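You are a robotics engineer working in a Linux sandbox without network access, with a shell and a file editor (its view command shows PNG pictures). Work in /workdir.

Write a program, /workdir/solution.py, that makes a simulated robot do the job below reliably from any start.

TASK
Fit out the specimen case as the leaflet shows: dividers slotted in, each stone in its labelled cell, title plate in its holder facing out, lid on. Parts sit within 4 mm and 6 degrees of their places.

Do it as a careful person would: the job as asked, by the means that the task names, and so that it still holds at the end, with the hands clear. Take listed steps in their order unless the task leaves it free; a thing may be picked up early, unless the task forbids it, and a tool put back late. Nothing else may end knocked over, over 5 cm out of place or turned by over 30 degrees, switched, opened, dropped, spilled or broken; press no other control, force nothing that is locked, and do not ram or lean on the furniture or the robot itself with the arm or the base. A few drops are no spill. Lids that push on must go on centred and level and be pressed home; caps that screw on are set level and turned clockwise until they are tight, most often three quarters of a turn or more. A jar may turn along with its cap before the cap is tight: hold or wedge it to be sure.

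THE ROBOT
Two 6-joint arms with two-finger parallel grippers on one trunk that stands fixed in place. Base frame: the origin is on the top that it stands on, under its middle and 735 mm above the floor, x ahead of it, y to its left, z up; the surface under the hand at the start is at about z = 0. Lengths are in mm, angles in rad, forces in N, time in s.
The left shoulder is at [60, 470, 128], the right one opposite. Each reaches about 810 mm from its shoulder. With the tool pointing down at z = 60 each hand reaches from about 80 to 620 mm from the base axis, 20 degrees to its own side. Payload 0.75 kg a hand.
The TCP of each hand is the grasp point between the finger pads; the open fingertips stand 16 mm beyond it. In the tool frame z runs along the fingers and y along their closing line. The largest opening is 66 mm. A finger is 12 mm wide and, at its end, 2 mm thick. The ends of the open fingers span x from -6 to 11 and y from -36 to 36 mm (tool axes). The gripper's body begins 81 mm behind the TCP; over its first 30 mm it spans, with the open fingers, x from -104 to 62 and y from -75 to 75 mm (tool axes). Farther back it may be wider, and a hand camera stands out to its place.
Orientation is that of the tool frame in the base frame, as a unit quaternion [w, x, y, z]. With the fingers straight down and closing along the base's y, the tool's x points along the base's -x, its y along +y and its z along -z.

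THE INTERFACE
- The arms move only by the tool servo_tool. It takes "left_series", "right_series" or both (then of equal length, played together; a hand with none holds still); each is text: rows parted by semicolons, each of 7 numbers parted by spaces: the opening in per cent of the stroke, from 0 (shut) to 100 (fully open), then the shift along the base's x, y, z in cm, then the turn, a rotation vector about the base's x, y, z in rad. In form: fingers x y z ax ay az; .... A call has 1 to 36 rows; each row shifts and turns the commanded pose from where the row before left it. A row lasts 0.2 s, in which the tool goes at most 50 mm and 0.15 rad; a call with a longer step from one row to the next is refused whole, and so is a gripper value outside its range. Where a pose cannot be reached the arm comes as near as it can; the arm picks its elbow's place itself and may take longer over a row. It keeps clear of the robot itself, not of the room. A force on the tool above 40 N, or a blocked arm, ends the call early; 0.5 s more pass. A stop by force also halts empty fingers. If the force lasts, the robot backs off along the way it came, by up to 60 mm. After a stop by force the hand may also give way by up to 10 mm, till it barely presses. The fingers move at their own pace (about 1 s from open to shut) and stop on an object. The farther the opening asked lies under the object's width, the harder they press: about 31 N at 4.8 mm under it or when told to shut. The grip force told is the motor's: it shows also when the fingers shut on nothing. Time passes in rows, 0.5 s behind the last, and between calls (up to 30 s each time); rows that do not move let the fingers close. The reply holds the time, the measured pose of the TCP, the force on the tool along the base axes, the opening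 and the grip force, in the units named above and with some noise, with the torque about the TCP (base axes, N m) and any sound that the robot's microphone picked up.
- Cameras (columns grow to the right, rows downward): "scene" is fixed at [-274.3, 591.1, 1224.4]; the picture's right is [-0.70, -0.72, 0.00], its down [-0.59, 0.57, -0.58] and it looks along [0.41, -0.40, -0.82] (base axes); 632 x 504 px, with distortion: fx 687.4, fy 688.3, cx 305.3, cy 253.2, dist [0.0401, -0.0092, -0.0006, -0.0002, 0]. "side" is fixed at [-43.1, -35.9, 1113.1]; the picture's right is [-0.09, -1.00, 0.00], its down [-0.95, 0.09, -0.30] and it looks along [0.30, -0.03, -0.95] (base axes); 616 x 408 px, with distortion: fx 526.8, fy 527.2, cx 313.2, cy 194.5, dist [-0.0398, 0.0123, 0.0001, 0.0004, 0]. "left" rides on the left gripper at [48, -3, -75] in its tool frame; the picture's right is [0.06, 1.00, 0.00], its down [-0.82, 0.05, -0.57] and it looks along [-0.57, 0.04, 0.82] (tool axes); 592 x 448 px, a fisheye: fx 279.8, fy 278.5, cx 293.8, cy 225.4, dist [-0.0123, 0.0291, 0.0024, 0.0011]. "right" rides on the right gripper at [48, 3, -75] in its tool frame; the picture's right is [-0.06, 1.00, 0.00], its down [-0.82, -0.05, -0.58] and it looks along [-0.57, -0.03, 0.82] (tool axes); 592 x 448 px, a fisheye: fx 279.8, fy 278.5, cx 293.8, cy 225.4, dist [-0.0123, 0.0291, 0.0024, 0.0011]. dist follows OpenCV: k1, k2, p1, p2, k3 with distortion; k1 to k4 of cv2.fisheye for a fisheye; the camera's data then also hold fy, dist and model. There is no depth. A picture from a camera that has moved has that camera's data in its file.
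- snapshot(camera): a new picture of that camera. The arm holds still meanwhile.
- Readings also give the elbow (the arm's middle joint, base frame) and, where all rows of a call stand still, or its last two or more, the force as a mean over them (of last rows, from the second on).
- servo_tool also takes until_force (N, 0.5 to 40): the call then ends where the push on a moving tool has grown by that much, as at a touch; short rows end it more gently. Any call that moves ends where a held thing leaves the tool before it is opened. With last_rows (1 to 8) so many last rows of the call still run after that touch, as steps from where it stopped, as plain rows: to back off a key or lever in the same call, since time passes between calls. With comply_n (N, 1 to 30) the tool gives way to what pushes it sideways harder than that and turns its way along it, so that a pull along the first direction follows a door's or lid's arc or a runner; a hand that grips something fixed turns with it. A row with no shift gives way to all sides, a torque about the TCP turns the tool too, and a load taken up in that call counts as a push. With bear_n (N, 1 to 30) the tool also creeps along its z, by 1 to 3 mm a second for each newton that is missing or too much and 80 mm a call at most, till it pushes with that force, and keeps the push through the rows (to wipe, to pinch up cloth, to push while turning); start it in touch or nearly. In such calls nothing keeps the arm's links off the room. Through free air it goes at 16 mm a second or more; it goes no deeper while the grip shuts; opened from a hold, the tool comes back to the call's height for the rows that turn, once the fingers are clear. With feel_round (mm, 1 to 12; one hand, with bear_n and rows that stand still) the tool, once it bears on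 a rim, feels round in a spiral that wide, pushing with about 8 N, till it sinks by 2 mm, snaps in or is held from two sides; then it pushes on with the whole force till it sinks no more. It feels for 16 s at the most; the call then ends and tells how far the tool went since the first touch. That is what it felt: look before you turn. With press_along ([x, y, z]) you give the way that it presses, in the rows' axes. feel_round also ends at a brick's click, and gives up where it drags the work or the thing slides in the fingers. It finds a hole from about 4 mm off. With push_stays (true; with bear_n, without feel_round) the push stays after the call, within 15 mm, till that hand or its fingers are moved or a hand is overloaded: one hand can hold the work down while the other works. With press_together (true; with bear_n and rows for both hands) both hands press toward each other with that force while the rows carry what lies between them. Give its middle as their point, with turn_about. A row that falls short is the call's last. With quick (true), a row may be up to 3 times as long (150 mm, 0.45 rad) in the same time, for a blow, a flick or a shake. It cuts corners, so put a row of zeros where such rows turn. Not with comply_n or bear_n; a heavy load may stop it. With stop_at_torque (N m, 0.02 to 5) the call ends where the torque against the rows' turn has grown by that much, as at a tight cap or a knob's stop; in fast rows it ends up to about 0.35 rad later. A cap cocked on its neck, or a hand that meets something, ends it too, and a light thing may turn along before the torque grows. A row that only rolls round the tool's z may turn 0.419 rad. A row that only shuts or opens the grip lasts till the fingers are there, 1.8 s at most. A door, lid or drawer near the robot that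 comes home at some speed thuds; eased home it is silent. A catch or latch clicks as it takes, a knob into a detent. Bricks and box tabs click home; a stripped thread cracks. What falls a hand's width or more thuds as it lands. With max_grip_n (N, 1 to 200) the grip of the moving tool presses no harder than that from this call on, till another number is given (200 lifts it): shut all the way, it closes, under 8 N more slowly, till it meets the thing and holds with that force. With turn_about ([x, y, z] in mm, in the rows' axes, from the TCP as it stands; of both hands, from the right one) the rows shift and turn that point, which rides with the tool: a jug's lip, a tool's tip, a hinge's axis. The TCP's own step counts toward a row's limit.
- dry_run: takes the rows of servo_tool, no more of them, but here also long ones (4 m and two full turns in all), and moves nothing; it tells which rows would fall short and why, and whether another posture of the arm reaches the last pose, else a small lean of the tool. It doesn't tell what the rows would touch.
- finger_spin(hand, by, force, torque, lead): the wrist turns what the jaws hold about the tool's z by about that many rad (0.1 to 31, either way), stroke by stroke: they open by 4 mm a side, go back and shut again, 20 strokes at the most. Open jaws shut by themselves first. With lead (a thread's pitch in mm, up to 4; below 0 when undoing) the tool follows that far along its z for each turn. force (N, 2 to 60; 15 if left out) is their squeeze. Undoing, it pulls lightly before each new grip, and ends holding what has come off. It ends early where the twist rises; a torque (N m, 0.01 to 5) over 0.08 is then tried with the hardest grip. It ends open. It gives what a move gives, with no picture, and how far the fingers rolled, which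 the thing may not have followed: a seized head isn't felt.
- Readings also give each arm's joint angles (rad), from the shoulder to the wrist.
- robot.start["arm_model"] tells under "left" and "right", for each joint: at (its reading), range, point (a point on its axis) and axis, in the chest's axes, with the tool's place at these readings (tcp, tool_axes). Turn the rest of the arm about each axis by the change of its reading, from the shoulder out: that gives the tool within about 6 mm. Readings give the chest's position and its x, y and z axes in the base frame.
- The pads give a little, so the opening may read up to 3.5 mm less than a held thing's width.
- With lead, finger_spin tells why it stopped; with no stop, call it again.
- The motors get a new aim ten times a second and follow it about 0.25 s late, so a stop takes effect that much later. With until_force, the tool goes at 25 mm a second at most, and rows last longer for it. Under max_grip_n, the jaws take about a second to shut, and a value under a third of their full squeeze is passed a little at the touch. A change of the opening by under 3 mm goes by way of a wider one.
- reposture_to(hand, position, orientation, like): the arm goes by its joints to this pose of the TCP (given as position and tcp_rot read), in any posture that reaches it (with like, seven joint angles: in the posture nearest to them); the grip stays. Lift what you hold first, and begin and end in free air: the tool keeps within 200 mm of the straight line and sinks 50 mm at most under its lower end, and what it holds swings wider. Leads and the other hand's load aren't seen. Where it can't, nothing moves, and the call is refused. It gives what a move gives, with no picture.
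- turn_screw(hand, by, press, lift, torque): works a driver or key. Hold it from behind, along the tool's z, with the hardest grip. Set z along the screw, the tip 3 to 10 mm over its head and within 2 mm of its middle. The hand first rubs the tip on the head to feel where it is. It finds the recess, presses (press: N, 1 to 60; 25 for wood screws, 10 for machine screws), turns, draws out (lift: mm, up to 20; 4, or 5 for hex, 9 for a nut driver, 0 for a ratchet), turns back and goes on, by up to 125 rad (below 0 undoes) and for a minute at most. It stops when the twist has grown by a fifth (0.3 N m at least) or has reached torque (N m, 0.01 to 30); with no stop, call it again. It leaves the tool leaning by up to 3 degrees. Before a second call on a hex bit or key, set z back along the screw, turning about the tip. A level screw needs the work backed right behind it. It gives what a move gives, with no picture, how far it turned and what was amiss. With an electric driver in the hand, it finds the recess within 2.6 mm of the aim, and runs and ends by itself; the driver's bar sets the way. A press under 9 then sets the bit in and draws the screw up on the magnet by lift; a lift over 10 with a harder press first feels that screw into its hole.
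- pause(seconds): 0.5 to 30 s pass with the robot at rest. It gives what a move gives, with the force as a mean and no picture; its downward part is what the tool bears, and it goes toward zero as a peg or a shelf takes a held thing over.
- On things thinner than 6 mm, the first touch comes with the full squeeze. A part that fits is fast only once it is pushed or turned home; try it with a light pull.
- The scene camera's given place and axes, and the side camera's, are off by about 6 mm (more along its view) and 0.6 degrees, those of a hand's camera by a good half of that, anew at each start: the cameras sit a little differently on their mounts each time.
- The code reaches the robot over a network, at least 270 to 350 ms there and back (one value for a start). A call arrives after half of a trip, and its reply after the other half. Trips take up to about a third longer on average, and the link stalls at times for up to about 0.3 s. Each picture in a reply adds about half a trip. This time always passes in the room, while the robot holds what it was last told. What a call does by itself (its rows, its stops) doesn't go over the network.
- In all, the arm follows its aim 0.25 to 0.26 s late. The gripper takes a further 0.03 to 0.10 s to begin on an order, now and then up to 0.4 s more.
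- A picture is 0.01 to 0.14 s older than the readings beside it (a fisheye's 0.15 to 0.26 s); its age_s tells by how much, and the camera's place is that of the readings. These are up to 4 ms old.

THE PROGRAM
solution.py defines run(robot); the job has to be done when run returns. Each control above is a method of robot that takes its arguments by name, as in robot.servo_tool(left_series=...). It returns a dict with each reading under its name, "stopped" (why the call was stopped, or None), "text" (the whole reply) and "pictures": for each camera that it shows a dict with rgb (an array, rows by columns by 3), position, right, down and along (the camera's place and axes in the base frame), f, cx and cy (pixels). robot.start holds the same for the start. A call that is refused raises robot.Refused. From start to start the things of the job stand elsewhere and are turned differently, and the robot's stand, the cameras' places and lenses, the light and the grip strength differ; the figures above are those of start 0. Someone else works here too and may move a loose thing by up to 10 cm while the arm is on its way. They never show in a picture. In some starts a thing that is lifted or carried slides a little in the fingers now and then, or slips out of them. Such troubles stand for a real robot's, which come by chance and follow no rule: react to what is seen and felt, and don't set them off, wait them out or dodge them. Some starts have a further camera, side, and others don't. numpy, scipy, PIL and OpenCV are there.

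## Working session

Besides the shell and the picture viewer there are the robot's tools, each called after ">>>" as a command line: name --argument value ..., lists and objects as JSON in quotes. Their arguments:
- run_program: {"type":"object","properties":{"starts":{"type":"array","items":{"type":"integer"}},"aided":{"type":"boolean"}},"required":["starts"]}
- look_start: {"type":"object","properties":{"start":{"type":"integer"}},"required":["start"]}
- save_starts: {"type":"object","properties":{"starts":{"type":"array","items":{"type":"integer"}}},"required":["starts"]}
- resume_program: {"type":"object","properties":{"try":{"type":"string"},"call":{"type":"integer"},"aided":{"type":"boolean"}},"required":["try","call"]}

Start 0 reads:
clock: 0.0
left_position: [345.5, 70.3, 225.5]
left_tcp_rot: [-0.007, 0.004, 1.0, 0.01]
left_wrist_force: [-0.3, 0.7, 0.0]
left_wrist_torque: [-0.02, 0.01, -0.02]
left_gripper_width: 65.9
left_grip_force: 0.2
left_joint angles: [0.949, 0.536, 0.0, 0.801, 0.0, 1.829, 0.942]
left_elbow: [179.2, 303.9, 355.9]
right_position: [339.6, -243.0, 228.0]
right_tcp_rot: [-0.009, -0.003, 1.0, -0.006]
right_wrist_force: [-0.4, -0.4, -0.3]
right_wrist_torque: [0.03, -0.02, -0.02]
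right_gripper_width: 65.9
right_grip_force: 0.1
right_joint angles: [0.681, 0.016, 0.0, 1.553, 0.002, 1.593, 0.675]
right_elbow: [110.0, -430.0, 427.1]
chest position: [0.2, 0.1, 128.0]
chest axes: [[1.0, 0.0, 0.0], [0.0, 1.0, 0.0], [0.0, 0.0, 1.0]]
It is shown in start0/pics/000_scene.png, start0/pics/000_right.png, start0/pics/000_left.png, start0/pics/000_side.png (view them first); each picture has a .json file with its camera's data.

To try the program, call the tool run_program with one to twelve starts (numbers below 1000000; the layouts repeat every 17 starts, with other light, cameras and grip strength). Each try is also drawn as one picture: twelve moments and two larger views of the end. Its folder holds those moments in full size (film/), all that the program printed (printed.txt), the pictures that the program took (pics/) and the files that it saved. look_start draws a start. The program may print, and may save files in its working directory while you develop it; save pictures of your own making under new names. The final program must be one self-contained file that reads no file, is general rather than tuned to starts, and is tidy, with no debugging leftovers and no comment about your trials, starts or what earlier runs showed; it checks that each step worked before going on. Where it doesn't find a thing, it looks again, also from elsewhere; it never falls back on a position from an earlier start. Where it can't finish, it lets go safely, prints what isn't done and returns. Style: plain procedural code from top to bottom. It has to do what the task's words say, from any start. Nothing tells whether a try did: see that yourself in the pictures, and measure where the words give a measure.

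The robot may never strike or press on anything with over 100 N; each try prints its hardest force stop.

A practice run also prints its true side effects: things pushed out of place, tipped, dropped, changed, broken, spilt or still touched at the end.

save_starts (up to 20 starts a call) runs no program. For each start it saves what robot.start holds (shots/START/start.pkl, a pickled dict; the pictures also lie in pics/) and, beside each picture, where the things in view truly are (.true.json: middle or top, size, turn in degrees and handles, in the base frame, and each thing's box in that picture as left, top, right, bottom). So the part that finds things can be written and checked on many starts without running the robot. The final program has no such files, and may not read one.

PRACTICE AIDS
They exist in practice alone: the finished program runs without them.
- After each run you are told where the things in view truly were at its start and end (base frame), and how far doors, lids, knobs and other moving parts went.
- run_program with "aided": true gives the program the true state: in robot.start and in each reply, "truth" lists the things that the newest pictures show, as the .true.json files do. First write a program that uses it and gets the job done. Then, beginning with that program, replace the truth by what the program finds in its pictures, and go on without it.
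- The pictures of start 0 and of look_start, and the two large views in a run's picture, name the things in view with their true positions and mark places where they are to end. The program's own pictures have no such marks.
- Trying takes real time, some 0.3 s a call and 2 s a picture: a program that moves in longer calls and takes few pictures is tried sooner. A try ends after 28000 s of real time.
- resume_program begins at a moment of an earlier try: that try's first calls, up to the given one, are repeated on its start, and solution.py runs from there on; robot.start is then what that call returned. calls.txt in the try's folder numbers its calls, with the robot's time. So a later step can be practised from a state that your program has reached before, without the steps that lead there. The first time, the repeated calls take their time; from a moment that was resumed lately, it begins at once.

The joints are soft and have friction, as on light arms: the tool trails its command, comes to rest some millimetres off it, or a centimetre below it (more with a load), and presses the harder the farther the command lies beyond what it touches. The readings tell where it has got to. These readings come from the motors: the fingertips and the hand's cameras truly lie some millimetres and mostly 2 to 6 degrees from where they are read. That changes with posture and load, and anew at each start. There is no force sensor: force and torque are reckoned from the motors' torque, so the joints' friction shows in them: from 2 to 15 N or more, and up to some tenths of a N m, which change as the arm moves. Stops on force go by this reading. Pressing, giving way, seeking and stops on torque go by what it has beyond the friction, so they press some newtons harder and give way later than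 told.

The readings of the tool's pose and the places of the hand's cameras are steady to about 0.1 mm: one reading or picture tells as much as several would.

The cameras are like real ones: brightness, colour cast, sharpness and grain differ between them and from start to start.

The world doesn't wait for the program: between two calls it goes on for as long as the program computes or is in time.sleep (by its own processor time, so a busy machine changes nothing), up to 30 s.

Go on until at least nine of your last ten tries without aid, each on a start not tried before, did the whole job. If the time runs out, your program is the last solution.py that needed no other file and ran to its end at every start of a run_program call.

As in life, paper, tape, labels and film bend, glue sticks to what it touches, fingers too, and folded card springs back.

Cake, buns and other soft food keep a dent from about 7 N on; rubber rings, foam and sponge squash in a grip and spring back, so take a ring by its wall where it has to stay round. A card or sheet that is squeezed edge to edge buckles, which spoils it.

```bash
cd /workdir; ls -laR . | head -50; for f in start0/pics/*.json; do echo $f; cat $f; echo; done; nproc; free -g; python3 -V; pip list 2>/dev/null
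```

```text
.:
total 16
drwxr-xr-x  4 agent agent 4096 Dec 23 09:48 .
drwxr-xr-x 22 root  root  4096 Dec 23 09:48 ..
drwxr-xr-x  2 agent agent 4096 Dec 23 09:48 pics
drwxr-xr-x  3 agent agent 4096 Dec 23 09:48 start0

./pics:
total 8
drwxr-xr-x 2 agent agent 4096 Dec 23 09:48 .
drwxr-xr-x 4 agent agent 4096 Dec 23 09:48 ..

./start0:
total 12
drwxr-xr-x 3 agent agent 4096 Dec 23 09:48 .
drwxr-xr-x 4 agent agent 4096 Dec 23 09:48 ..
drwxr-xr-x 2 agent agent 4096 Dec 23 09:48 pics

./start0/pics:
total 1608
drwxr-xr-x 2 agent agent   4096 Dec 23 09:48 .
drwxr-xr-x 3 agent agent   4096 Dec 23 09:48 ..
-rw-r--r-- 1 agent agent    270 Jan  1  1970 000_left.json
-rw-r--r-- 1 agent agent 360557 Jan  1  1970 000_left.png
-rw-r--r-- 1 agent agent    274 Jan  1  1970 000_right.json
-rw-r--r-- 1 agent agent 348148 Jan  1  1970 000_right.png
-rw-r--r-- 1 agent agent    278 Jan  1  1970 000_scene.json
-rw-r--r-- 1 agent agent 492901 Jan  1  1970 000_scene.png
-rw-r--r-- 1 agent agent    275 Jan  1  1970 000_side.json
-rw-r--r-- 1 agent agent 411217 Jan  1  1970 000_side.png
start0/pics/000_left.json
{"position": [297.5, 67.0, 300.9], "right": [-0.0519, 0.9984, 0.0221], "down": [0.8254, 0.0304, 0.5636], "along": [0.5621, 0.0475, -0.8257], "f": 279.8, "cx": 293.8, "cy": 225.4, "fy": 278.5, "dist": [-0.0123, 0.0291, 0.0024, 0.0011], "model": "fisheye", "age_s": 0.226}
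start0/pics/000_right.json
{"position": [293.3, -239.5, 302.8], "right": [0.0548, 0.9985, -0.0115], "down": [0.8268, -0.0389, 0.5612], "along": [0.5599, -0.0402, -0.8277], "f": 279.8, "cx": 293.8, "cy": 225.4, "fy": 278.5, "dist": [-0.0123, 0.0291, 0.0024, 0.0011], "model": "fisheye", "age_s": 0.218}
start0/pics/000_scene.json
{"position": [-274.3, 591.1, 1224.4], "right": [-0.6963, -0.7178, 0.0], "down": [-0.5861, 0.5686, -0.5772], "along": [0.4143, -0.4019, -0.8166], "f": 687.4, "cx": 305.3, "cy": 253.2, "fy": 688.3, "dist": [0.0401, -0.0092, -0.0006, -0.0002, 0], "model": "radial", "age_s": 0.093}
start0/pics/000_side.json
{"position": [-43.1, -35.9, 1113.1], "right": [-0.0946, -0.9955, 0.0], "down": [-0.9486, 0.0901, -0.3033], "along": [0.3019, -0.0287, -0.9529], "f": 526.8, "cx": 313.2, "cy": 194.5, "fy": 527.2, "dist": [-0.0398, 0.0123, 0.0001, 0.0004, 0], "model": "radial", "age_s": 0.104}
2
               total        used        free      shared  buff/cache   available
Mem:               3           0           3           0           0           3
Swap:              0           0           0
Python 3.13.15
```

View /workdir/start0/pics/000_scene.png

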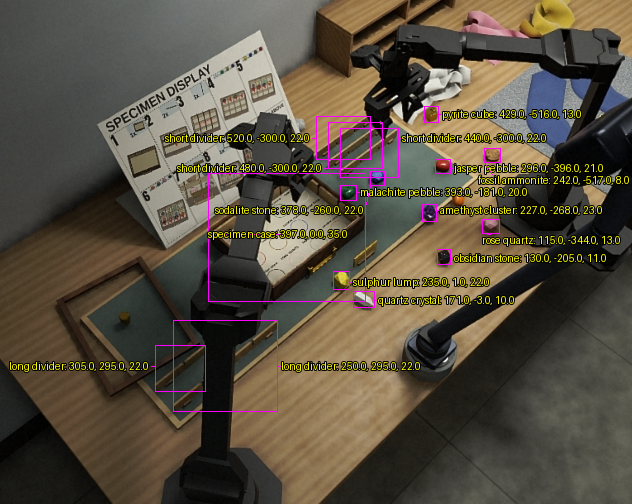

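View /workdir/start0/pics/000_right.png

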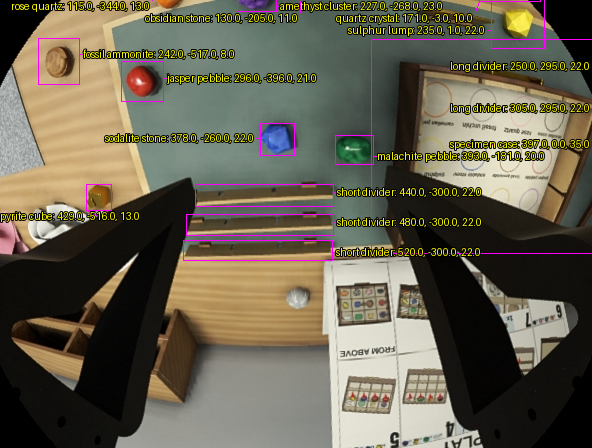

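View /workdir/start0/pics/000_left.png

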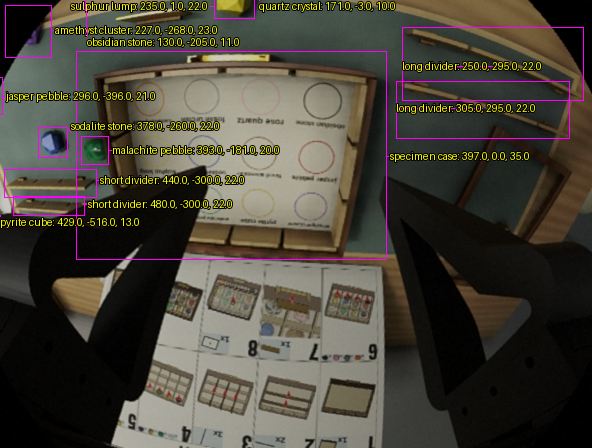

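View /workdir/start0/pics/000_side.png

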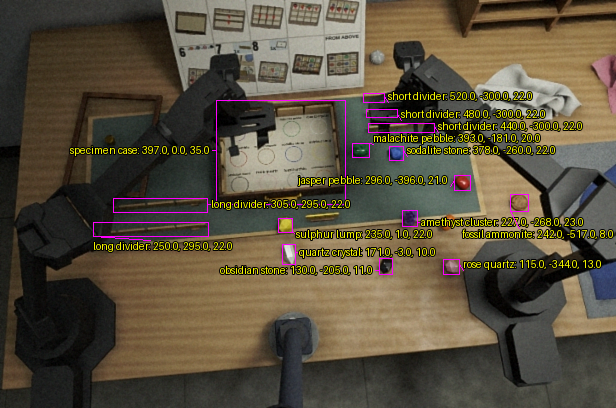

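>>> save_starts --starts '[0,1,2,3,4,5,6,7,8,9,10,11,12,13,14,15,16]'

```text
shots/0: start.pkl, pics/000_scene.true.json, pics/000_right.true.json, pics/000_left.true.json, pics/000_side.true.json
shots/1: start.pkl, pics/000_scene.true.json, pics/000_right.true.json, pics/000_left.true.json, pics/000_side.true.json
shots/2: start.pkl, pics/000_scene.true.json, pics/000_right.true.json, pics/000_left.true.json, pics/000_side.true.json
shots/3: start.pkl, pics/000_scene.true.json, pics/000_right.true.json, pics/000_left.true.json, pics/000_side.true.json
shots/4: start.pkl, pics/000_scene.true.json, pics/000_right.true.json, pics/000_left.true.json, pics/000_side.true.json
shots/5: start.pkl, pics/000_scene.true.json, pics/000_right.true.json, pics/000_left.true.json, pics/000_side.true.json
shots/6: start.pkl, pics/000_scene.true.json, pics/000_right.true.json, pics/000_left.true.json, pics/000_side.true.json
shots/7: start.pkl, pics/000_scene.true.json, pics/000_right.true.json, pics/000_left.true.json, pics/000_side.true.json
shots/8: start.pkl, pics/000_scene.true.json, pics/000_right.true.json, pics/000_left.true.json, pics/000_side.true.json
shots/9: start.pkl, pics/000_scene.true.json, pics/000_right.true.json, pics/000_left.true.json, pics/000_side.true.json
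shots/10: start.pkl, pics/000_scene.true.json, pics/000_right.true.json, pics/000_left.true.json, pics/000_side.true.json
shots/11: start.pkl, pics/000_scene.true.json, pics/000_right.true.json, pics/000_left.true.json, pics/000_side.true.json
shots/12: start.pkl, pics/000_scene.true.json, pics/000_right.true.json, pics/000_left.true.json, pics/000_side.true.json
shots/13: start.pkl, pics/000_scene.true.json, pics/000_right.true.json, pics/000_left.true.json, pics/000_side.true.json
shots/14: start.pkl, pics/000_scene.true.json, pics/000_right.true.json, pics/000_left.true.json, pics/000_side.true.json
shots/15: start.pkl, pics/000_scene.true.json, pics/000_right.true.json, pics/000_left.true.json, pics/000_side.true.json
shots/16: start.pkl, pics/000_scene.true.json, pics/000_right.true.json, pics/000_left.true.json, pics/000_side.true.json
```

```bash
cd /workdir; ls shots/0/pics shots/1/pics; cat shots/0/pics/000_scene.true.json; echo; python3 -c "
import pickle
d=pickle.load(open('shots/0/start.pkl','rb'))
for k,v in d.items():
    if k=='pictures':
        for c,p in v.items(): print(c,{kk:(vv if kk!='rgb' else vv.shape) for kk,vv in p.items()})
    else: print(k,repr(v))
"; python3 -c "
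import cv2,scipy,numpy,PIL;print(cv2.__version__,scipy.__version__,numpy.__version__,PIL.__version__)"; python3 -c "import matplotlib"; python3 -c "import torch";  python3 -c "import sklearn"; which gcc g++ cc; fc-list | head; ls /usr/share/fonts -R | head -30
```

```text
shots/0/pics:
000_left.json
000_left.png
000_left.true.json
000_right.json
000_right.png
000_right.true.json
000_scene.json
000_scene.png
000_scene.true.json
000_side.json
000_side.png
000_side.true.json

shots/1/pics:
000_left.json
000_left.png
000_left.true.json
000_right.json
000_right.png
000_right.true.json
000_scene.json
000_scene.png
000_scene.true.json
000_side.json
000_side.png
000_side.true.json
{"time_s": 0.0, "things": [{"name": "specimen case", "centre": [397.0, 0.0, 35.0], "size": [266.0, 211.0, 52.0], "yaw": -90.0, "tilt": 0, "foot_top_z": [9.0, 61.0], "box": [208, 173, 365, 301]}, {"name": "short divider", "centre": [520.0, -300.0, 22.0], "size": [191.0, 4.0, 26.0], "yaw": -90.0, "tilt": 0, "foot_top_z": [9.0, 35.0], "box": [316, 116, 370, 159]}, {"name": "short divider", "centre": [480.0, -300.0, 22.0], "size": [191.0, 4.0, 26.0], "yaw": -90.0, "tilt": 0, "foot_top_z": [9.0, 35.0], "box": [328, 122, 382, 168]}, {"name": "short divider", "centre": [440.0, -300.0, 22.0], "size": [191.0, 4.0, 26.0], "yaw": -90.0, "tilt": 0, "foot_top_z": [9.0, 35.0], "box": [340, 128, 398, 177]}, {"name": "long divider", "centre": [250.0, 295.0, 22.0], "size": [253.0, 4.0, 26.0], "yaw": -90.0, "tilt": 0, "foot_top_z": [9.0, 35.0], "box": [173, 320, 277, 411]}, {"name": "long divider", "centre": [305.0, 295.0, 22.0], "size": [253.0, 4.0, 26.0], "yaw": -90.0, "tilt": 0, "foot_top_z": [9.0, 35.0], "box": [155, 345, 205, 391]}, {"name": "amethyst cluster", "centre": [227.0, -268.0, 23.0], "size": [36.0, 30.0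, 27.0], "yaw": -27.0, "tilt": 0, "foot_top_z": [9.0, 36.0], "box": [422, 204, 436, 221]}, {"name": "pyrite cube", "centre": [429.0, -516.0, 13.0], "size": [26.0, 24.0, 25.0], "yaw": -108.0, "tilt": 0, "foot_top_z": [0.0, 25.0], "box": [424, 106, 438, 122]}, {"name": "malachite pebble", "centre": [393.0, -181.0, 20.0], "size": [38.0, 29.0, 21.0], "yaw": 89.0, "tilt": 0, "foot_top_z": [9.0, 30.0], "box": [340, 185, 356, 200]}, {"name": "quartz crystal", "centre": [171.0, -3.0, 10.0], "size": [43.0, 23.0, 20.0], "yaw": -170.0, "tilt": 0, "foot_top_z": [0.0, 20.0], "box": [353, 291, 374, 307]}, {"name": "jasper pebble", "centre": [296.0, -396.0, 21.0], "size": [34.0, 28.0, 23.0], "yaw": -148.0, "tilt": 0, "foot_top_z": [9.0, 32.0], "box": [435, 159, 450, 173]}, {"name": "fossil ammonite", "centre": [242.0, -517.0, 8.0], "size": [38.0, 37.0, 16.0], "yaw": -178.0, "tilt": 0, "foot_top_z": [0.0, 17.0], "box": [484, 148, 500, 162]}, {"name": "sodalite stone", "centre": [378.0, -260.0, 22.0], "size": [35.0, 30.0, 25.0], "yaw": -168.0, "tilt": 0, "foot_top_z": [9.0, 34.0], "box": [370, 171, 384, 185]}, {"name": "sulphur lump", "centre": [235.0, 1.0, 22.0], "size": [33.0, 30.0, 26.0], "yaw": -3.0, "tilt": 0, "foot_top_z": [9.0, 35.0], "box": [333, 271, 349, 289]}, {"name": "obsidian stone", "centre": [130.0, -205.0, 11.0], "size": [38.0, 27.0, 22.0], "yaw": -28.0, "tilt": 0, "foot_top_z": [0.0, 22.0], "box": [437, 249, 450, 264]}, {"name": "rose quartz", "centre": [115.0, -344.0, 13.0], "size": [32.0, 30.0, 25.0], "yaw": 49.0, "tilt": 0, "foot_top_z": [0.0, 25.0], "box": [482, 219, 499, 233]}]}
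stopped None
text 'clock: 0.0\nleft_position: [345.5, 70.3, 225.5]\nleft_tcp_rot: [-0.007, 0.004, 1.0, 0.01]\nleft_wrist_force: [-0.3, 0.7, 0.0]\nleft_wrist_torque: [-0.02, 0.01, -0.02]\nleft_gripper_width: 65.9\nleft_grip_force: 0.2\nleft_joint angles: [0.949, 0.536, 0.0, 0.801, 0.0, 1.829, 0.942]\nleft_elbow: [179.2, 303.9, 355.9]\nright_position: [339.6, -243.0, 228.0]\nright_tcp_rot: [-0.009, -0.003, 1.0, -0.006]\nright_wrist_force: [-0.4, -0.4, -0.3]\nright_wrist_torque: [0.03, -0.02, -0.02]\nright_gripper_width: 65.9\nright_grip_force: 0.1\nright_joint angles: [0.681, 0.016, 0.0, 1.553, 0.002, 1.593, 0.675]\nright_elbow: [110.0, -430.0, 427.1]\nchest position: [0.2, 0.1, 128.0]\nchest axes: [[1.0, 0.0, 0.0], [0.0, 1.0, 0.0], [0.0, 0.0, 1.0]]'
clock 0.0
left_position [345.5, 70.3, 225.5]
left_tcp_rot [-0.007, 0.004, 1.0, 0.01]
left_wrist_force [-0.3, 0.7, 0.0]
left_wrist_torque [-0.02, 0.01, -0.02]
left_gripper_width 65.9
left_grip_force 0.2
left_joint angles [0.949, 0.536, 0.0, 0.801, 0.0, 1.829, 0.942]
left_elbow [179.2, 303.9, 355.9]
right_position [339.6, -243.0, 228.0]
right_tcp_rot [-0.009, -0.003, 1.0, -0.006]
right_wrist_force [-0.4, -0.4, -0.3]
right_wrist_torque [0.03, -0.02, -0.02]
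right_gripper_width 65.9
right_grip_force 0.1
right_joint angles [0.681, 0.016, 0.0, 1.553, 0.002, 1.593, 0.675]
right_elbow [110.0, -430.0, 427.1]
chest position [0.2, 0.1, 128.0]
chest axes [[1.0, 0.0, 0.0], [0.0, 1.0, 0.0], [0.0, 0.0, 1.0]]
scene {'position': array([-274.3,  591.1, 1224.4]), 'right': array([-0.6963, -0.7178,  0.    ]), 'down': array([-0.5861,  0.5686, -0.5772]), 'along': array([ 0.4143, -0.4019, -0.8166]), 'f': 687.4, 'cx': 305.3, 'cy': 253.2, 'fy': 688.3, 'dist': array([ 0.0401, -0.0092, -0.0006, -0.0002,  0.    ]), 'model': 'radial', 'age_s': 0.093, 'rgb': (504, 632, 3)}
right {'position': array([ 293.3, -239.5,  302.8]), 'right': array([ 0.0548,  0.9985, -0.0115]), 'down': array([ 0.8268, -0.0389,  0.5612]), 'along': array([ 0.5599, -0.0402, -0.8277]), 'f': 279.8, 'cx': 293.8, 'cy': 225.4, 'fy': 278.5, 'dist': array([-0.0123,  0.0291,  0.0024,  0.0011]), 'model': 'fisheye', 'age_s': 0.218, 'rgb': (448, 592, 3)}
left {'position': array([297.5,  67. , 300.9]), 'right': array([-0.0519,  0.9984,  0.0221]), 'down': array([0.8254, 0.0304, 0.5636]), 'along': array([ 0.5621,  0.0475, -0.8257]), 'f': 279.8, 'cx': 293.8, 'cy': 225.4, 'fy': 278.5, 'dist': array([-0.0123,  0.0291,  0.0024,  0.0011]), 'model': 'fisheye', 'age_s': 0.226, 'rgb': (448, 592, 3)}
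side {'position': array([ -43.1,  -35.9, 1113.1]), 'right': array([-0.0946, -0.9955,  0.    ]), 'down': array([-0.9486,  0.0901, -0.3033]), 'along': array([ 0.3019, -0.0287, -0.9529]), 'f': 526.8, 'cx': 313.2, 'cy': 194.5, 'fy': 527.2, 'dist': array([-0.0398,  0.0123,  0.0001,  0.0004,  0.    ]), 'model': 'radial', 'age_s': 0.104, 'rgb': (408, 616, 3)}
arm_model {'left': {'at': [0.95016, 0.53564, 0.0, 0.80111, 0.0007, 1.8298, 0.94283], 'range': [[-3.05433, 3.05433], [-1.81514, 1.22173], [0.0, 0.0], [0.03491, 3.10669], [-3.05433, 3.05433], [-1.8326, 2.19911], [-3.05433, 3.05433]], 'point': [[60.0, 470.0, -48.0], [60.0, 470.0, 0.0], [60.0, 470.0, 0.0], [178.8, 303.8, 227.6], [292.0, 145.5, 274.0], [348.6, 66.4, 297.2], [347.0, 68.5, 192.5]], 'axis': [[0.0, 0.0, -1.0], [0.8135, 0.5816, 0.0], [0.0, 0.0, 0.0], [0.8135, 0.5816, 0.0], [-0.5658, 0.7913, -0.2319], [0.8136, 0.5815, -0.0007], [0.0151, -0.0199, 0.9997]], 'slides': [False, False, False, False, False, False, False], 'tcp': [345.6, 70.4, 97.5], 'tool_axes': [[-0.9999, 0.0066, 0.0144], [0.0068, 0.9998, 0.0198], [-0.0143, 0.0199, -0.9997]]}, 'right': {'at': [0.68103, 0.01571, 0.0, 1.55299, 0.00192, 1.59418, 0.67474], 'range': [[-3.05433, 3.05433], [-1.81514, 1.22173], [0.0, 0.0], [0.03491, 3.10669], [-3.05433, 3.05433], [-1.8326, 2.19911], [-3.05433, 3.05433]], 'point': [[60.0, -470.0, -48.0], [60.0, -470.0, 0.0], [60.0, -470.0, 0.0], [109.9, -429.5, 299.1], [265.3, -303.6, 299.5], [343.0, -240.7, 299.7], [341.1, -241.9, 195.0]], 'axis': [[0.0, 0.0, 1.0], [-0.6296, 0.7769, 0.0], [0.0, 0.0, 0.0], [-0.6296, 0.7769, 0.0], [0.7769, 0.6296, 0.0021], [-0.6296, 0.7769, 0.002], [-0.0178, -0.0119, -0.9998]], 'slides': [False, False, False, False, False, False, False], 'tcp': [339.5, -243.0, 100.0], 'tool_axes': [[-0.9998, -0.0055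, 0.017], [-0.0057, 0.9999, -0.0118], [-0.017, -0.0119, -0.9998]]}}
4.12.0 1.16.1 2.3.5 12.3.0Traceback (most recent call last):
  File "<string>", line 1, in <module>
    import matplotlib
ModuleNotFoundError: No module named 'matplotlib'
Traceback (most recent call last):
  File "<string>", line 1, in <module>
    import torch
ModuleNotFoundError: No module named 'torch'
Traceback (most recent call last):
  File "<string>", line 1, in <module>
    import sklearn
ModuleNotFoundError: No module named 'sklearn'
which: no gcc in (/usr/local/sbin:/usr/local/bin:/usr/sbin:/usr/bin:/sbin:/bin)
which: no g++ in (/usr/local/sbin:/usr/local/bin:/usr/sbin:/usr/bin:/sbin:/bin)
which: no cc in (/usr/local/sbin:/usr/local/bin:/usr/sbin:/usr/bin:/sbin:/bin)
bash: fc-list: command not found
ls: cannot access '/usr/share/fonts': No such file or directory
```

```bash
cd /workdir; mkdir -p dev v; cat > dev/u.py <<'E'
import pickle, json, numpy as np, cv2, glob, os
def load(s): return pickle.load(open(f'/workdir/shots/{s}/start.pkl','rb'))
def truth(s):
    out={}
    for f in glob.glob(f'/workdir/shots/{s}/pics/*.true.json'):
        for t in json.load(open(f))['things']:
            out[(t['name'],tuple(t['centre']))]=t
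    return list(out.values())
def save(name,rgb,k=1):
    im=np.ascontiguousarray(rgb)
    if k!=1: im=cv2.resize(im,None,fx=k,fy=k,interpolation=cv2.INTER_CUBIC)
    cv2.imwrite('/workdir/v/'+name+'.png',im[...,::-1] if im.ndim==3 else im)
def grid(ims,n):
    h=max(i.shape[0] for i in ims);w=max(i.shape[1] for i in ims)
    rows=(len(ims)+n-1)//n
    o=np.zeros((rows*h,n*w,3),np.uint8)
    for k,i in enumerate(ims):
        if i.ndim==2:i=np.dstack([i]*3)
        o[k//n*h:k//n*h+i.shape[0],k%n*w:k%n*w+i.shape[1]]=i
    return o
E
cd dev; python3 -c "
from u import *
d=load(0)
for c,p in d['pictures'].items(): save('s0_'+c,p['rgb'],2.5)
for s in range(17):
    print(s, list(load(s)['pictures']), load(s)['left_position'], load(s)['right_position'],load(s)['chest position'], load(s)['arm_model']['left']['point'][0], load(s)['arm_model']['right']['point'][0])
    for t in sorted(truth(s),key=lambda t:t['name']): 
        if s<3 or 'div' in t['name'] or 'case' in t['name'] or 'lid' in t['name'] or 'plate' in t['name']: print('   ',t['name'],t['centre'],t['size'],t['yaw'],t['tilt'],t['foot_top_z'],{k:v for k,v in t.items() if k not in ('name','centre','size','yaw','tilt','foot_top_z','box')})
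"
```

```text
0 ['scene', 'right', 'left', 'side'] [345.5, 70.3, 225.5] [339.6, -243.0, 228.0] [0.2, 0.1, 128.0] [60.0, 470.0, -48.0] [60.0, -470.0, -48.0]
    amethyst cluster [227.0, -268.0, 23.0] [36.0, 30.0, 27.0] -27.0 0 [9.0, 36.0] {}
    fossil ammonite [242.0, -517.0, 8.0] [38.0, 37.0, 16.0] -178.0 0 [0.0, 17.0] {}
    jasper pebble [296.0, -396.0, 21.0] [34.0, 28.0, 23.0] -148.0 0 [9.0, 32.0] {}
    long divider [250.0, 295.0, 22.0] [253.0, 4.0, 26.0] -90.0 0 [9.0, 35.0] {}
    long divider [305.0, 295.0, 22.0] [253.0, 4.0, 26.0] -90.0 0 [9.0, 35.0] {}
    malachite pebble [393.0, -181.0, 20.0] [38.0, 29.0, 21.0] 89.0 0 [9.0, 30.0] {}
    obsidian stone [130.0, -205.0, 11.0] [38.0, 27.0, 22.0] -28.0 0 [0.0, 22.0] {}
    pyrite cube [429.0, -516.0, 13.0] [26.0, 24.0, 25.0] -108.0 0 [0.0, 25.0] {}
    quartz crystal [171.0, -3.0, 10.0] [43.0, 23.0, 20.0] -170.0 0 [0.0, 20.0] {}
    rose quartz [115.0, -344.0, 13.0] [32.0, 30.0, 25.0] 49.0 0 [0.0, 25.0] {}
    short divider [520.0, -300.0, 22.0] [191.0, 4.0, 26.0] -90.0 0 [9.0, 35.0] {}
    short divider [480.0, -300.0, 22.0] [191.0, 4.0, 26.0] -90.0 0 [9.0, 35.0] {}
    short divider [440.0, -300.0, 22.0] [191.0, 4.0, 26.0] -90.0 0 [9.0, 35.0] {}
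    sodalite stone [378.0, -260.0, 22.0] [35.0, 30.0, 25.0] -168.0 0 [9.0, 34.0] {}
    specimen case [397.0, 0.0, 35.0] [266.0, 211.0, 52.0] -90.0 0 [9.0, 61.0] {}
    sulphur lump [235.0, 1.0, 22.0] [33.0, 30.0, 26.0] -3.0 0 [9.0, 35.0] {}
1 ['scene', 'right', 'left', 'side'] [309.9, 170.7, 227.9] [339.3, -92.4, 249.3] [-0.0, -0.1, 127.9] [60.0, 470.0, -48.0] [60.0, -470.0, -48.0]
    amethyst cluster [573.0, -294.0, 14.0] [36.0, 30.0, 27.0] 139.0 0 [0.0, 27.0] {}
    fossil ammonite [147.0, -172.0, 8.0] [38.0, 37.0, 16.0] 36.0 0 [0.0, 17.0] {}
    jasper pebble [364.0, -307.0, 21.0] [34.0, 28.0, 23.0] -89.0 0 [9.0, 32.0] {}
    long divider [250.0, 345.0, 22.0] [253.0, 4.0, 26.0] -90.0 0 [9.0, 35.0] {}
    long divider [305.0, 345.0, 22.0] [253.0, 4.0, 26.0] -90.0 0 [9.0, 35.0] {}
    malachite pebble [179.0, 126.0, 10.0] [38.0, 29.0, 21.0] 82.0 173 [-3.0, 23.0] {}
    obsidian stone [280.0, -200.0, 20.0] [38.0, 27.0, 22.0] -75.0 0 [9.0, 31.0] {}
    pyrite cube [306.0, -255.0, 22.0] [26.0, 24.0, 25.0] -120.0 0 [9.0, 34.0] {}
    quartz crystal [263.0, -443.0, 10.0] [43.0, 23.0, 20.0] 85.0 0 [0.0, 20.0] {}
    rose quartz [90.0, -306.0, 13.0] [32.0, 30.0, 25.0] -56.0 0 [0.0, 25.0] {}
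    short divider [520.0, -250.0, 22.0] [191.0, 4.0, 26.0] -90.0 0 [9.0, 35.0] {}
    short divider [480.0, -250.0, 22.0] [191.0, 4.0, 26.0] -90.0 0 [9.0, 35.0] {}
    short divider [440.0, -250.0, 22.0] [191.0, 4.0, 26.0] -90.0 0 [9.0, 35.0] {}
    sodalite stone [378.0, -210.0, 22.0] [35.0, 30.0, 25.0] -168.0 0 [9.0, 34.0] {}
    specimen case [397.0, 50.0, 35.0] [266.0, 211.0, 52.0] -90.0 0 [9.0, 61.0] {}
    sulphur lump [275.0, -121.0, 22.0] [33.0, 30.0, 26.0] -79.0 0 [9.0, 35.0] {}
2 ['scene', 'right', 'left', 'side'] [331.7, 123.2, 269.9] [308.4, -170.7, 250.1] [-0.1, 0.1, 128.0] [60.0, 470.0, -48.0] [60.0, -470.0, -48.0]
    amethyst cluster [408.0, -428.0, 14.0] [36.0, 30.0, 27.0] 49.0 0 [0.0, 27.0] {}
    fossil ammonite [247.0, 178.0, 17.0] [38.0, 37.0, 16.0] 97.0 0 [9.0, 26.0] {}
    jasper pebble [478.0, -384.0, 21.0] [34.0, 28.0, 23.0] -157.0 0 [9.0, 32.0] {}
    long divider [250.0, 345.0, 22.0] [253.0, 4.0, 26.0] -90.0 0 [9.0, 35.0] {}
    long divider [305.0, 345.0, 22.0] [253.0, 4.0, 26.0] -90.0 0 [9.0, 35.0] {}
    malachite pebble [624.0, -264.0, 11.0] [38.0, 29.0, 21.0] -7.0 0 [0.0, 21.0] {}
    obsidian stone [144.0, -53.0, 11.0] [38.0, 27.0, 22.0] -156.0 0 [0.0, 22.0] {}
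    pyrite cube [348.0, -481.0, 13.0] [26.0, 24.0, 25.0] -102.0 0 [0.0, 25.0] {}
    quartz crystal [337.0, -278.0, 19.0] [43.0, 23.0, 20.0] -93.0 0 [9.0, 29.0] {}
    rose quartz [164.0, -369.0, 13.0] [32.0, 30.0, 25.0] -42.0 0 [0.0, 25.0] {}
    short divider [520.0, -250.0, 22.0] [191.0, 4.0, 26.0] -90.0 0 [9.0, 35.0] {}
    short divider [480.0, -250.0, 22.0] [191.0, 4.0, 26.0] -90.0 0 [9.0, 35.0] {}
    short divider [440.0, -250.0, 22.0] [191.0, 4.0, 26.0] -90.0 0 [9.0, 35.0] {}
    sodalite stone [378.0, -210.0, 22.0] [35.0, 30.0, 25.0] -168.0 0 [9.0, 34.0] {}
    specimen case [397.0, 50.0, 35.0] [266.0, 211.0, 52.0] -90.0 0 [9.0, 61.0] {}
    sulphur lump [233.0, -441.0, 13.0] [33.0, 30.0, 26.0] 22.0 0 [0.0, 26.0] {}
3 ['scene', 'right', 'left', 'side'] [287.7, 18.0, 226.8] [365.2, -356.0, 261.9] [-0.0, 0.1, 128.2] [60.0, 470.0, -48.0] [60.0, -470.0, -48.0]
    long divider [250.0, 245.0, 22.0] [253.0, 4.0, 26.0] -90.0 0 [9.0, 35.0] {}
    long divider [305.0, 245.0, 22.0] [253.0, 4.0, 26.0] -90.0 0 [9.0, 35.0] {}
    short divider [520.0, -350.0, 22.0] [191.0, 4.0, 26.0] -90.0 0 [9.0, 35.0] {}
    short divider [480.0, -350.0, 22.0] [191.0, 4.0, 26.0] -90.0 0 [9.0, 35.0] {}
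    short divider [440.0, -350.0, 22.0] [191.0, 4.0, 26.0] -90.0 0 [9.0, 35.0] {}
    specimen case [402.0, -115.0, 35.0] [266.0, 211.0, 52.0] -4.0 0 [9.0, 61.0] {}
4 ['scene', 'right', 'left', 'side'] [280.9, 68.7, 275.2] [280.6, -215.4, 287.2] [0.1, -0.1, 128.0] [60.0, 470.0, -48.0] [60.0, -470.0, -48.0]
    long divider [250.0, 345.0, 22.0] [253.0, 4.0, 26.0] -90.0 0 [9.0, 35.0] {}
    long divider [305.0, 345.0, 22.0] [253.0, 4.0, 26.0] -90.0 0 [9.0, 35.0] {}
    short divider [520.0, -250.0, 22.0] [191.0, 4.0, 26.0] -90.0 0 [9.0, 35.0] {}
    short divider [480.0, -250.0, 22.0] [191.0, 4.0, 26.0] -90.0 0 [9.0, 35.0] {}
    short divider [440.0, -250.0, 22.0] [191.0, 4.0, 26.0] -90.0 0 [9.0, 35.0] {}
    specimen case [397.0, 50.0, 35.0] [266.0, 211.0, 52.0] -90.0 0 [9.0, 61.0] {}
5 ['scene', 'right', 'left', 'side'] [329.1, 127.0, 226.5] [363.5, -203.3, 227.9] [0.2, 0.1, 127.8] [60.0, 470.0, -48.0] [60.0, -470.0, -48.0]
    long divider [250.0, 345.0, 22.0] [253.0, 4.0, 26.0] -90.0 0 [9.0, 35.0] {}
    long divider [305.0, 345.0, 22.0] [253.0, 4.0, 26.0] -90.0 0 [9.0, 35.0] {}
    short divider [520.0, -250.0, 22.0] [191.0, 4.0, 26.0] -90.0 0 [9.0, 35.0] {}
    short divider [480.0, -250.0, 22.0] [191.0, 4.0, 26.0] -90.0 0 [9.0, 35.0] {}
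    short divider [440.0, -250.0, 22.0] [191.0, 4.0, 26.0] -90.0 0 [9.0, 35.0] {}
    specimen case [397.0, 50.0, 35.0] [266.0, 211.0, 52.0] -90.0 0 [9.0, 61.0] {}
6 ['scene', 'right', 'left', 'side'] [341.1, 242.1, 253.9] [281.8, -55.3, 264.7] [0.1, -0.1, 128.1] [60.0, 470.0, -48.0] [60.0, -470.0, -48.0]
    long divider [200.0, 345.0, 22.0] [253.0, 4.0, 26.0] -90.0 0 [9.0, 35.0] {}
    long divider [255.0, 345.0, 22.0] [253.0, 4.0, 26.0] -90.0 0 [9.0, 35.0] {}
    short divider [470.0, -250.0, 22.0] [191.0, 4.0, 26.0] -90.0 0 [9.0, 35.0] {}
    short divider [430.0, -250.0, 22.0] [191.0, 4.0, 26.0] -90.0 0 [9.0, 35.0] {}
    short divider [390.0, -250.0, 22.0] [191.0, 4.0, 26.0] -90.0 0 [9.0, 35.0] {}
    specimen case [353.0, 90.0, 35.0] [266.0, 211.0, 52.0] -5.0 0 [9.0, 61.0] {}
7 ['scene', 'right', 'left', 'side'] [303.3, 182.5, 263.6] [324.4, -138.4, 257.5] [-0.2, -0.1, 128.0] [60.0, 470.0, -48.0] [60.0, -470.0, -48.0]
    long divider [250.0, 345.0, 22.0] [253.0, 4.0, 26.0] -90.0 0 [9.0, 35.0] {}
    long divider [305.0, 345.0, 22.0] [253.0, 4.0, 26.0] -90.0 0 [9.0, 35.0] {}
    short divider [520.0, -250.0, 22.0] [191.0, 4.0, 26.0] -90.0 0 [9.0, 35.0] {}
    short divider [480.0, -250.0, 22.0] [191.0, 4.0, 26.0] -90.0 0 [9.0, 35.0] {}
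    short divider [440.0, -250.0, 22.0] [191.0, 4.0, 26.0] -90.0 0 [9.0, 35.0] {}
    specimen case [397.0, 50.0, 35.0] [266.0, 211.0, 52.0] -90.0 0 [9.0, 61.0] {}
8 ['scene', 'right', 'left', 'side'] [287.1, 20.6, 225.3] [342.7, -341.8, 270.0] [-0.1, -0.2, 128.0] [60.0, 470.0, -48.0] [60.0, -470.0, -48.0]
    long divider [250.0, 245.0, 22.0] [253.0, 4.0, 26.0] -90.0 0 [9.0, 35.0] {}
    long divider [305.0, 245.0, 22.0] [253.0, 4.0, 26.0] -90.0 0 [9.0, 35.0] {}
    short divider [520.0, -350.0, 22.0] [191.0, 4.0, 26.0] -90.0 0 [9.0, 35.0] {}
    short divider [480.0, -350.0, 22.0] [191.0, 4.0, 26.0] -90.0 0 [9.0, 35.0] {}
    short divider [440.0, -350.0, 22.0] [191.0, 4.0, 26.0] -90.0 0 [9.0, 35.0] {}
    specimen case [397.0, -50.0, 35.0] [266.0, 211.0, 52.0] -90.0 0 [9.0, 61.0] {}
9 ['scene', 'right', 'left', 'side'] [333.7, 117.3, 260.0] [331.3, -117.9, 227.1] [-0.1, -0.0, 128.0] [60.0, 470.0, -48.0] [60.0, -470.0, -48.0]
    long divider [250.0, 345.0, 22.0] [253.0, 4.0, 26.0] -90.0 0 [9.0, 35.0] {}
    long divider [305.0, 345.0, 22.0] [253.0, 4.0, 26.0] -90.0 0 [9.0, 35.0] {}
    short divider [520.0, -250.0, 22.0] [191.0, 4.0, 26.0] -90.0 0 [9.0, 35.0] {}
    short divider [480.0, -250.0, 22.0] [191.0, 4.0, 26.0] -90.0 0 [9.0, 35.0] {}
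    short divider [440.0, -250.0, 22.0] [191.0, 4.0, 26.0] -90.0 0 [9.0, 35.0] {}
    specimen case [397.0, 50.0, 35.0] [266.0, 211.0, 52.0] -90.0 0 [9.0, 61.0] {}
10 ['scene', 'right', 'left', 'side'] [309.1, 172.7, 273.1] [337.5, -99.2, 225.9] [-0.1, -0.0, 127.9] [60.0, 470.0, -48.0] [60.0, -470.0, -48.0]
    long divider [250.0, 345.0, 22.0] [253.0, 4.0, 26.0] -90.0 0 [9.0, 35.0] {}
    long divider [305.0, 345.0, 22.0] [253.0, 4.0, 26.0] -90.0 0 [9.0, 35.0] {}
    short divider [520.0, -250.0, 22.0] [191.0, 4.0, 26.0] -90.0 0 [9.0, 35.0] {}
    short divider [480.0, -250.0, 22.0] [191.0, 4.0, 26.0] -90.0 0 [9.0, 35.0] {}
    short divider [440.0, -250.0, 22.0] [191.0, 4.0, 26.0] -90.0 0 [9.0, 35.0] {}
    specimen case [397.0, 50.0, 35.0] [266.0, 211.0, 52.0] -90.0 0 [9.0, 61.0] {}
11 ['scene', 'right', 'left', 'side'] [332.4, 119.2, 227.1] [333.1, -114.1, 226.3] [-0.1, -0.0, 127.8] [60.0, 470.0, -48.0] [60.0, -470.0, -48.0]
    long divider [250.0, 345.0, 22.0] [253.0, 4.0, 26.0] -90.0 0 [9.0, 35.0] {}
    long divider [305.0, 345.0, 22.0] [253.0, 4.0, 26.0] -90.0 0 [9.0, 35.0] {}
    short divider [520.0, -250.0, 22.0] [191.0, 4.0, 26.0] -90.0 0 [9.0, 35.0] {}
    short divider [480.0, -250.0, 22.0] [191.0, 4.0, 26.0] -90.0 0 [9.0, 35.0] {}
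    short divider [440.0, -250.0, 22.0] [191.0, 4.0, 26.0] -90.0 0 [9.0, 35.0] {}
    specimen case [397.0, 50.0, 35.0] [266.0, 211.0, 52.0] -90.0 0 [9.0, 61.0] {}
12 ['scene', 'right', 'left', 'side'] [272.8, 96.3, 277.7] [310.7, -169.0, 227.5] [-0.1, 0.0, 127.9] [60.0, 470.0, -48.0] [60.0, -470.0, -48.0]
    long divider [250.0, 345.0, 22.0] [253.0, 4.0, 26.0] -90.0 0 [9.0, 35.0] {}
    long divider [305.0, 345.0, 22.0] [253.0, 4.0, 26.0] -90.0 0 [9.0, 35.0] {}
    short divider [520.0, -250.0, 22.0] [191.0, 4.0, 26.0] -90.0 0 [9.0, 35.0] {}
    short divider [480.0, -250.0, 22.0] [191.0, 4.0, 26.0] -90.0 0 [9.0, 35.0] {}
    short divider [440.0, -250.0, 22.0] [191.0, 4.0, 26.0] -90.0 0 [9.0, 35.0] {}
    specimen case [397.0, 50.0, 35.0] [266.0, 211.0, 52.0] -90.0 0 [9.0, 61.0] {}
13 ['scene', 'right', 'left', 'side'] [346.1, 68.1, 225.5] [338.1, -245.9, 256.3] [0.1, 0.1, 128.0] [60.0, 470.0, -48.0] [60.0, -470.0, -48.0]
    long divider [250.0, 345.0, 22.0] [253.0, 4.0, 26.0] -90.0 0 [9.0, 35.0] {}
    long divider [305.0, 345.0, 22.0] [253.0, 4.0, 26.0] -90.0 0 [9.0, 35.0] {}
    short divider [520.0, -250.0, 22.0] [191.0, 4.0, 26.0] -90.0 0 [9.0, 35.0] {}
    short divider [480.0, -250.0, 22.0] [191.0, 4.0, 26.0] -90.0 0 [9.0, 35.0] {}
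    short divider [440.0, -250.0, 22.0] [191.0, 4.0, 26.0] -90.0 0 [9.0, 35.0] {}
    specimen case [397.0, 50.0, 35.0] [266.0, 211.0, 52.0] -90.0 0 [9.0, 61.0] {}
14 ['scene', 'right', 'left', 'side'] [327.0, 134.1, 262.0] [316.8, -155.1, 227.6] [-0.2, -0.1, 127.8] [60.0, 470.0, -48.0] [60.0, -470.0, -48.0]
    long divider [250.0, 345.0, 22.0] [253.0, 4.0, 26.0] -90.0 0 [9.0, 35.0] {}
    long divider [305.0, 345.0, 22.0] [253.0, 4.0, 26.0] -90.0 0 [9.0, 35.0] {}
    short divider [520.0, -250.0, 22.0] [191.0, 4.0, 26.0] -90.0 0 [9.0, 35.0] {}
    short divider [480.0, -250.0, 22.0] [191.0, 4.0, 26.0] -90.0 0 [9.0, 35.0] {}
    short divider [440.0, -250.0, 22.0] [191.0, 4.0, 26.0] -90.0 0 [9.0, 35.0] {}
    specimen case [397.0, 50.0, 35.0] [266.0, 211.0, 52.0] -90.0 0 [9.0, 61.0] {}
15 ['scene', 'right', 'left', 'side'] [338.7, 100.7, 247.8] [362.9, -205.5, 227.6] [0.2, -0.1, 127.8] [60.0, 470.0, -48.0] [60.0, -470.0, -48.0]
    long divider [250.0, 245.0, 22.0] [253.0, 4.0, 26.0] -90.0 0 [9.0, 35.0] {}
    long divider [305.0, 245.0, 22.0] [253.0, 4.0, 26.0] -90.0 0 [9.0, 35.0] {}
    short divider [520.0, -350.0, 22.0] [191.0, 4.0, 26.0] -90.0 0 [9.0, 35.0] {}
    short divider [480.0, -350.0, 22.0] [191.0, 4.0, 26.0] -90.0 0 [9.0, 35.0] {}
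    short divider [440.0, -350.0, 22.0] [191.0, 4.0, 26.0] -90.0 0 [9.0, 35.0] {}
    specimen case [397.0, -50.0, 35.0] [266.0, 211.0, 52.0] -90.0 0 [9.0, 61.0] {}
16 ['scene', 'right', 'left', 'side'] [331.8, 122.4, 272.6] [297.2, -191.6, 291.9] [-0.1, 0.1, 127.9] [60.0, 470.0, -48.0] [60.0, -470.0, -48.0]
    long divider [250.0, 345.0, 22.0] [253.0, 4.0, 26.0] -90.0 0 [9.0, 35.0] {}
    long divider [305.0, 345.0, 22.0] [253.0, 4.0, 26.0] -90.0 0 [9.0, 35.0] {}
    short divider [520.0, -250.0, 22.0] [191.0, 4.0, 26.0] -90.0 0 [9.0, 35.0] {}
    short divider [480.0, -250.0, 22.0] [191.0, 4.0, 26.0] -90.0 0 [9.0, 35.0] {}
    short divider [440.0, -250.0, 22.0] [191.0, 4.0, 26.0] -90.0 0 [9.0, 35.0] {}
    specimen case [397.0, 50.0, 35.0] [266.0, 211.0, 52.0] -90.0 0 [9.0, 61.0] {}
```

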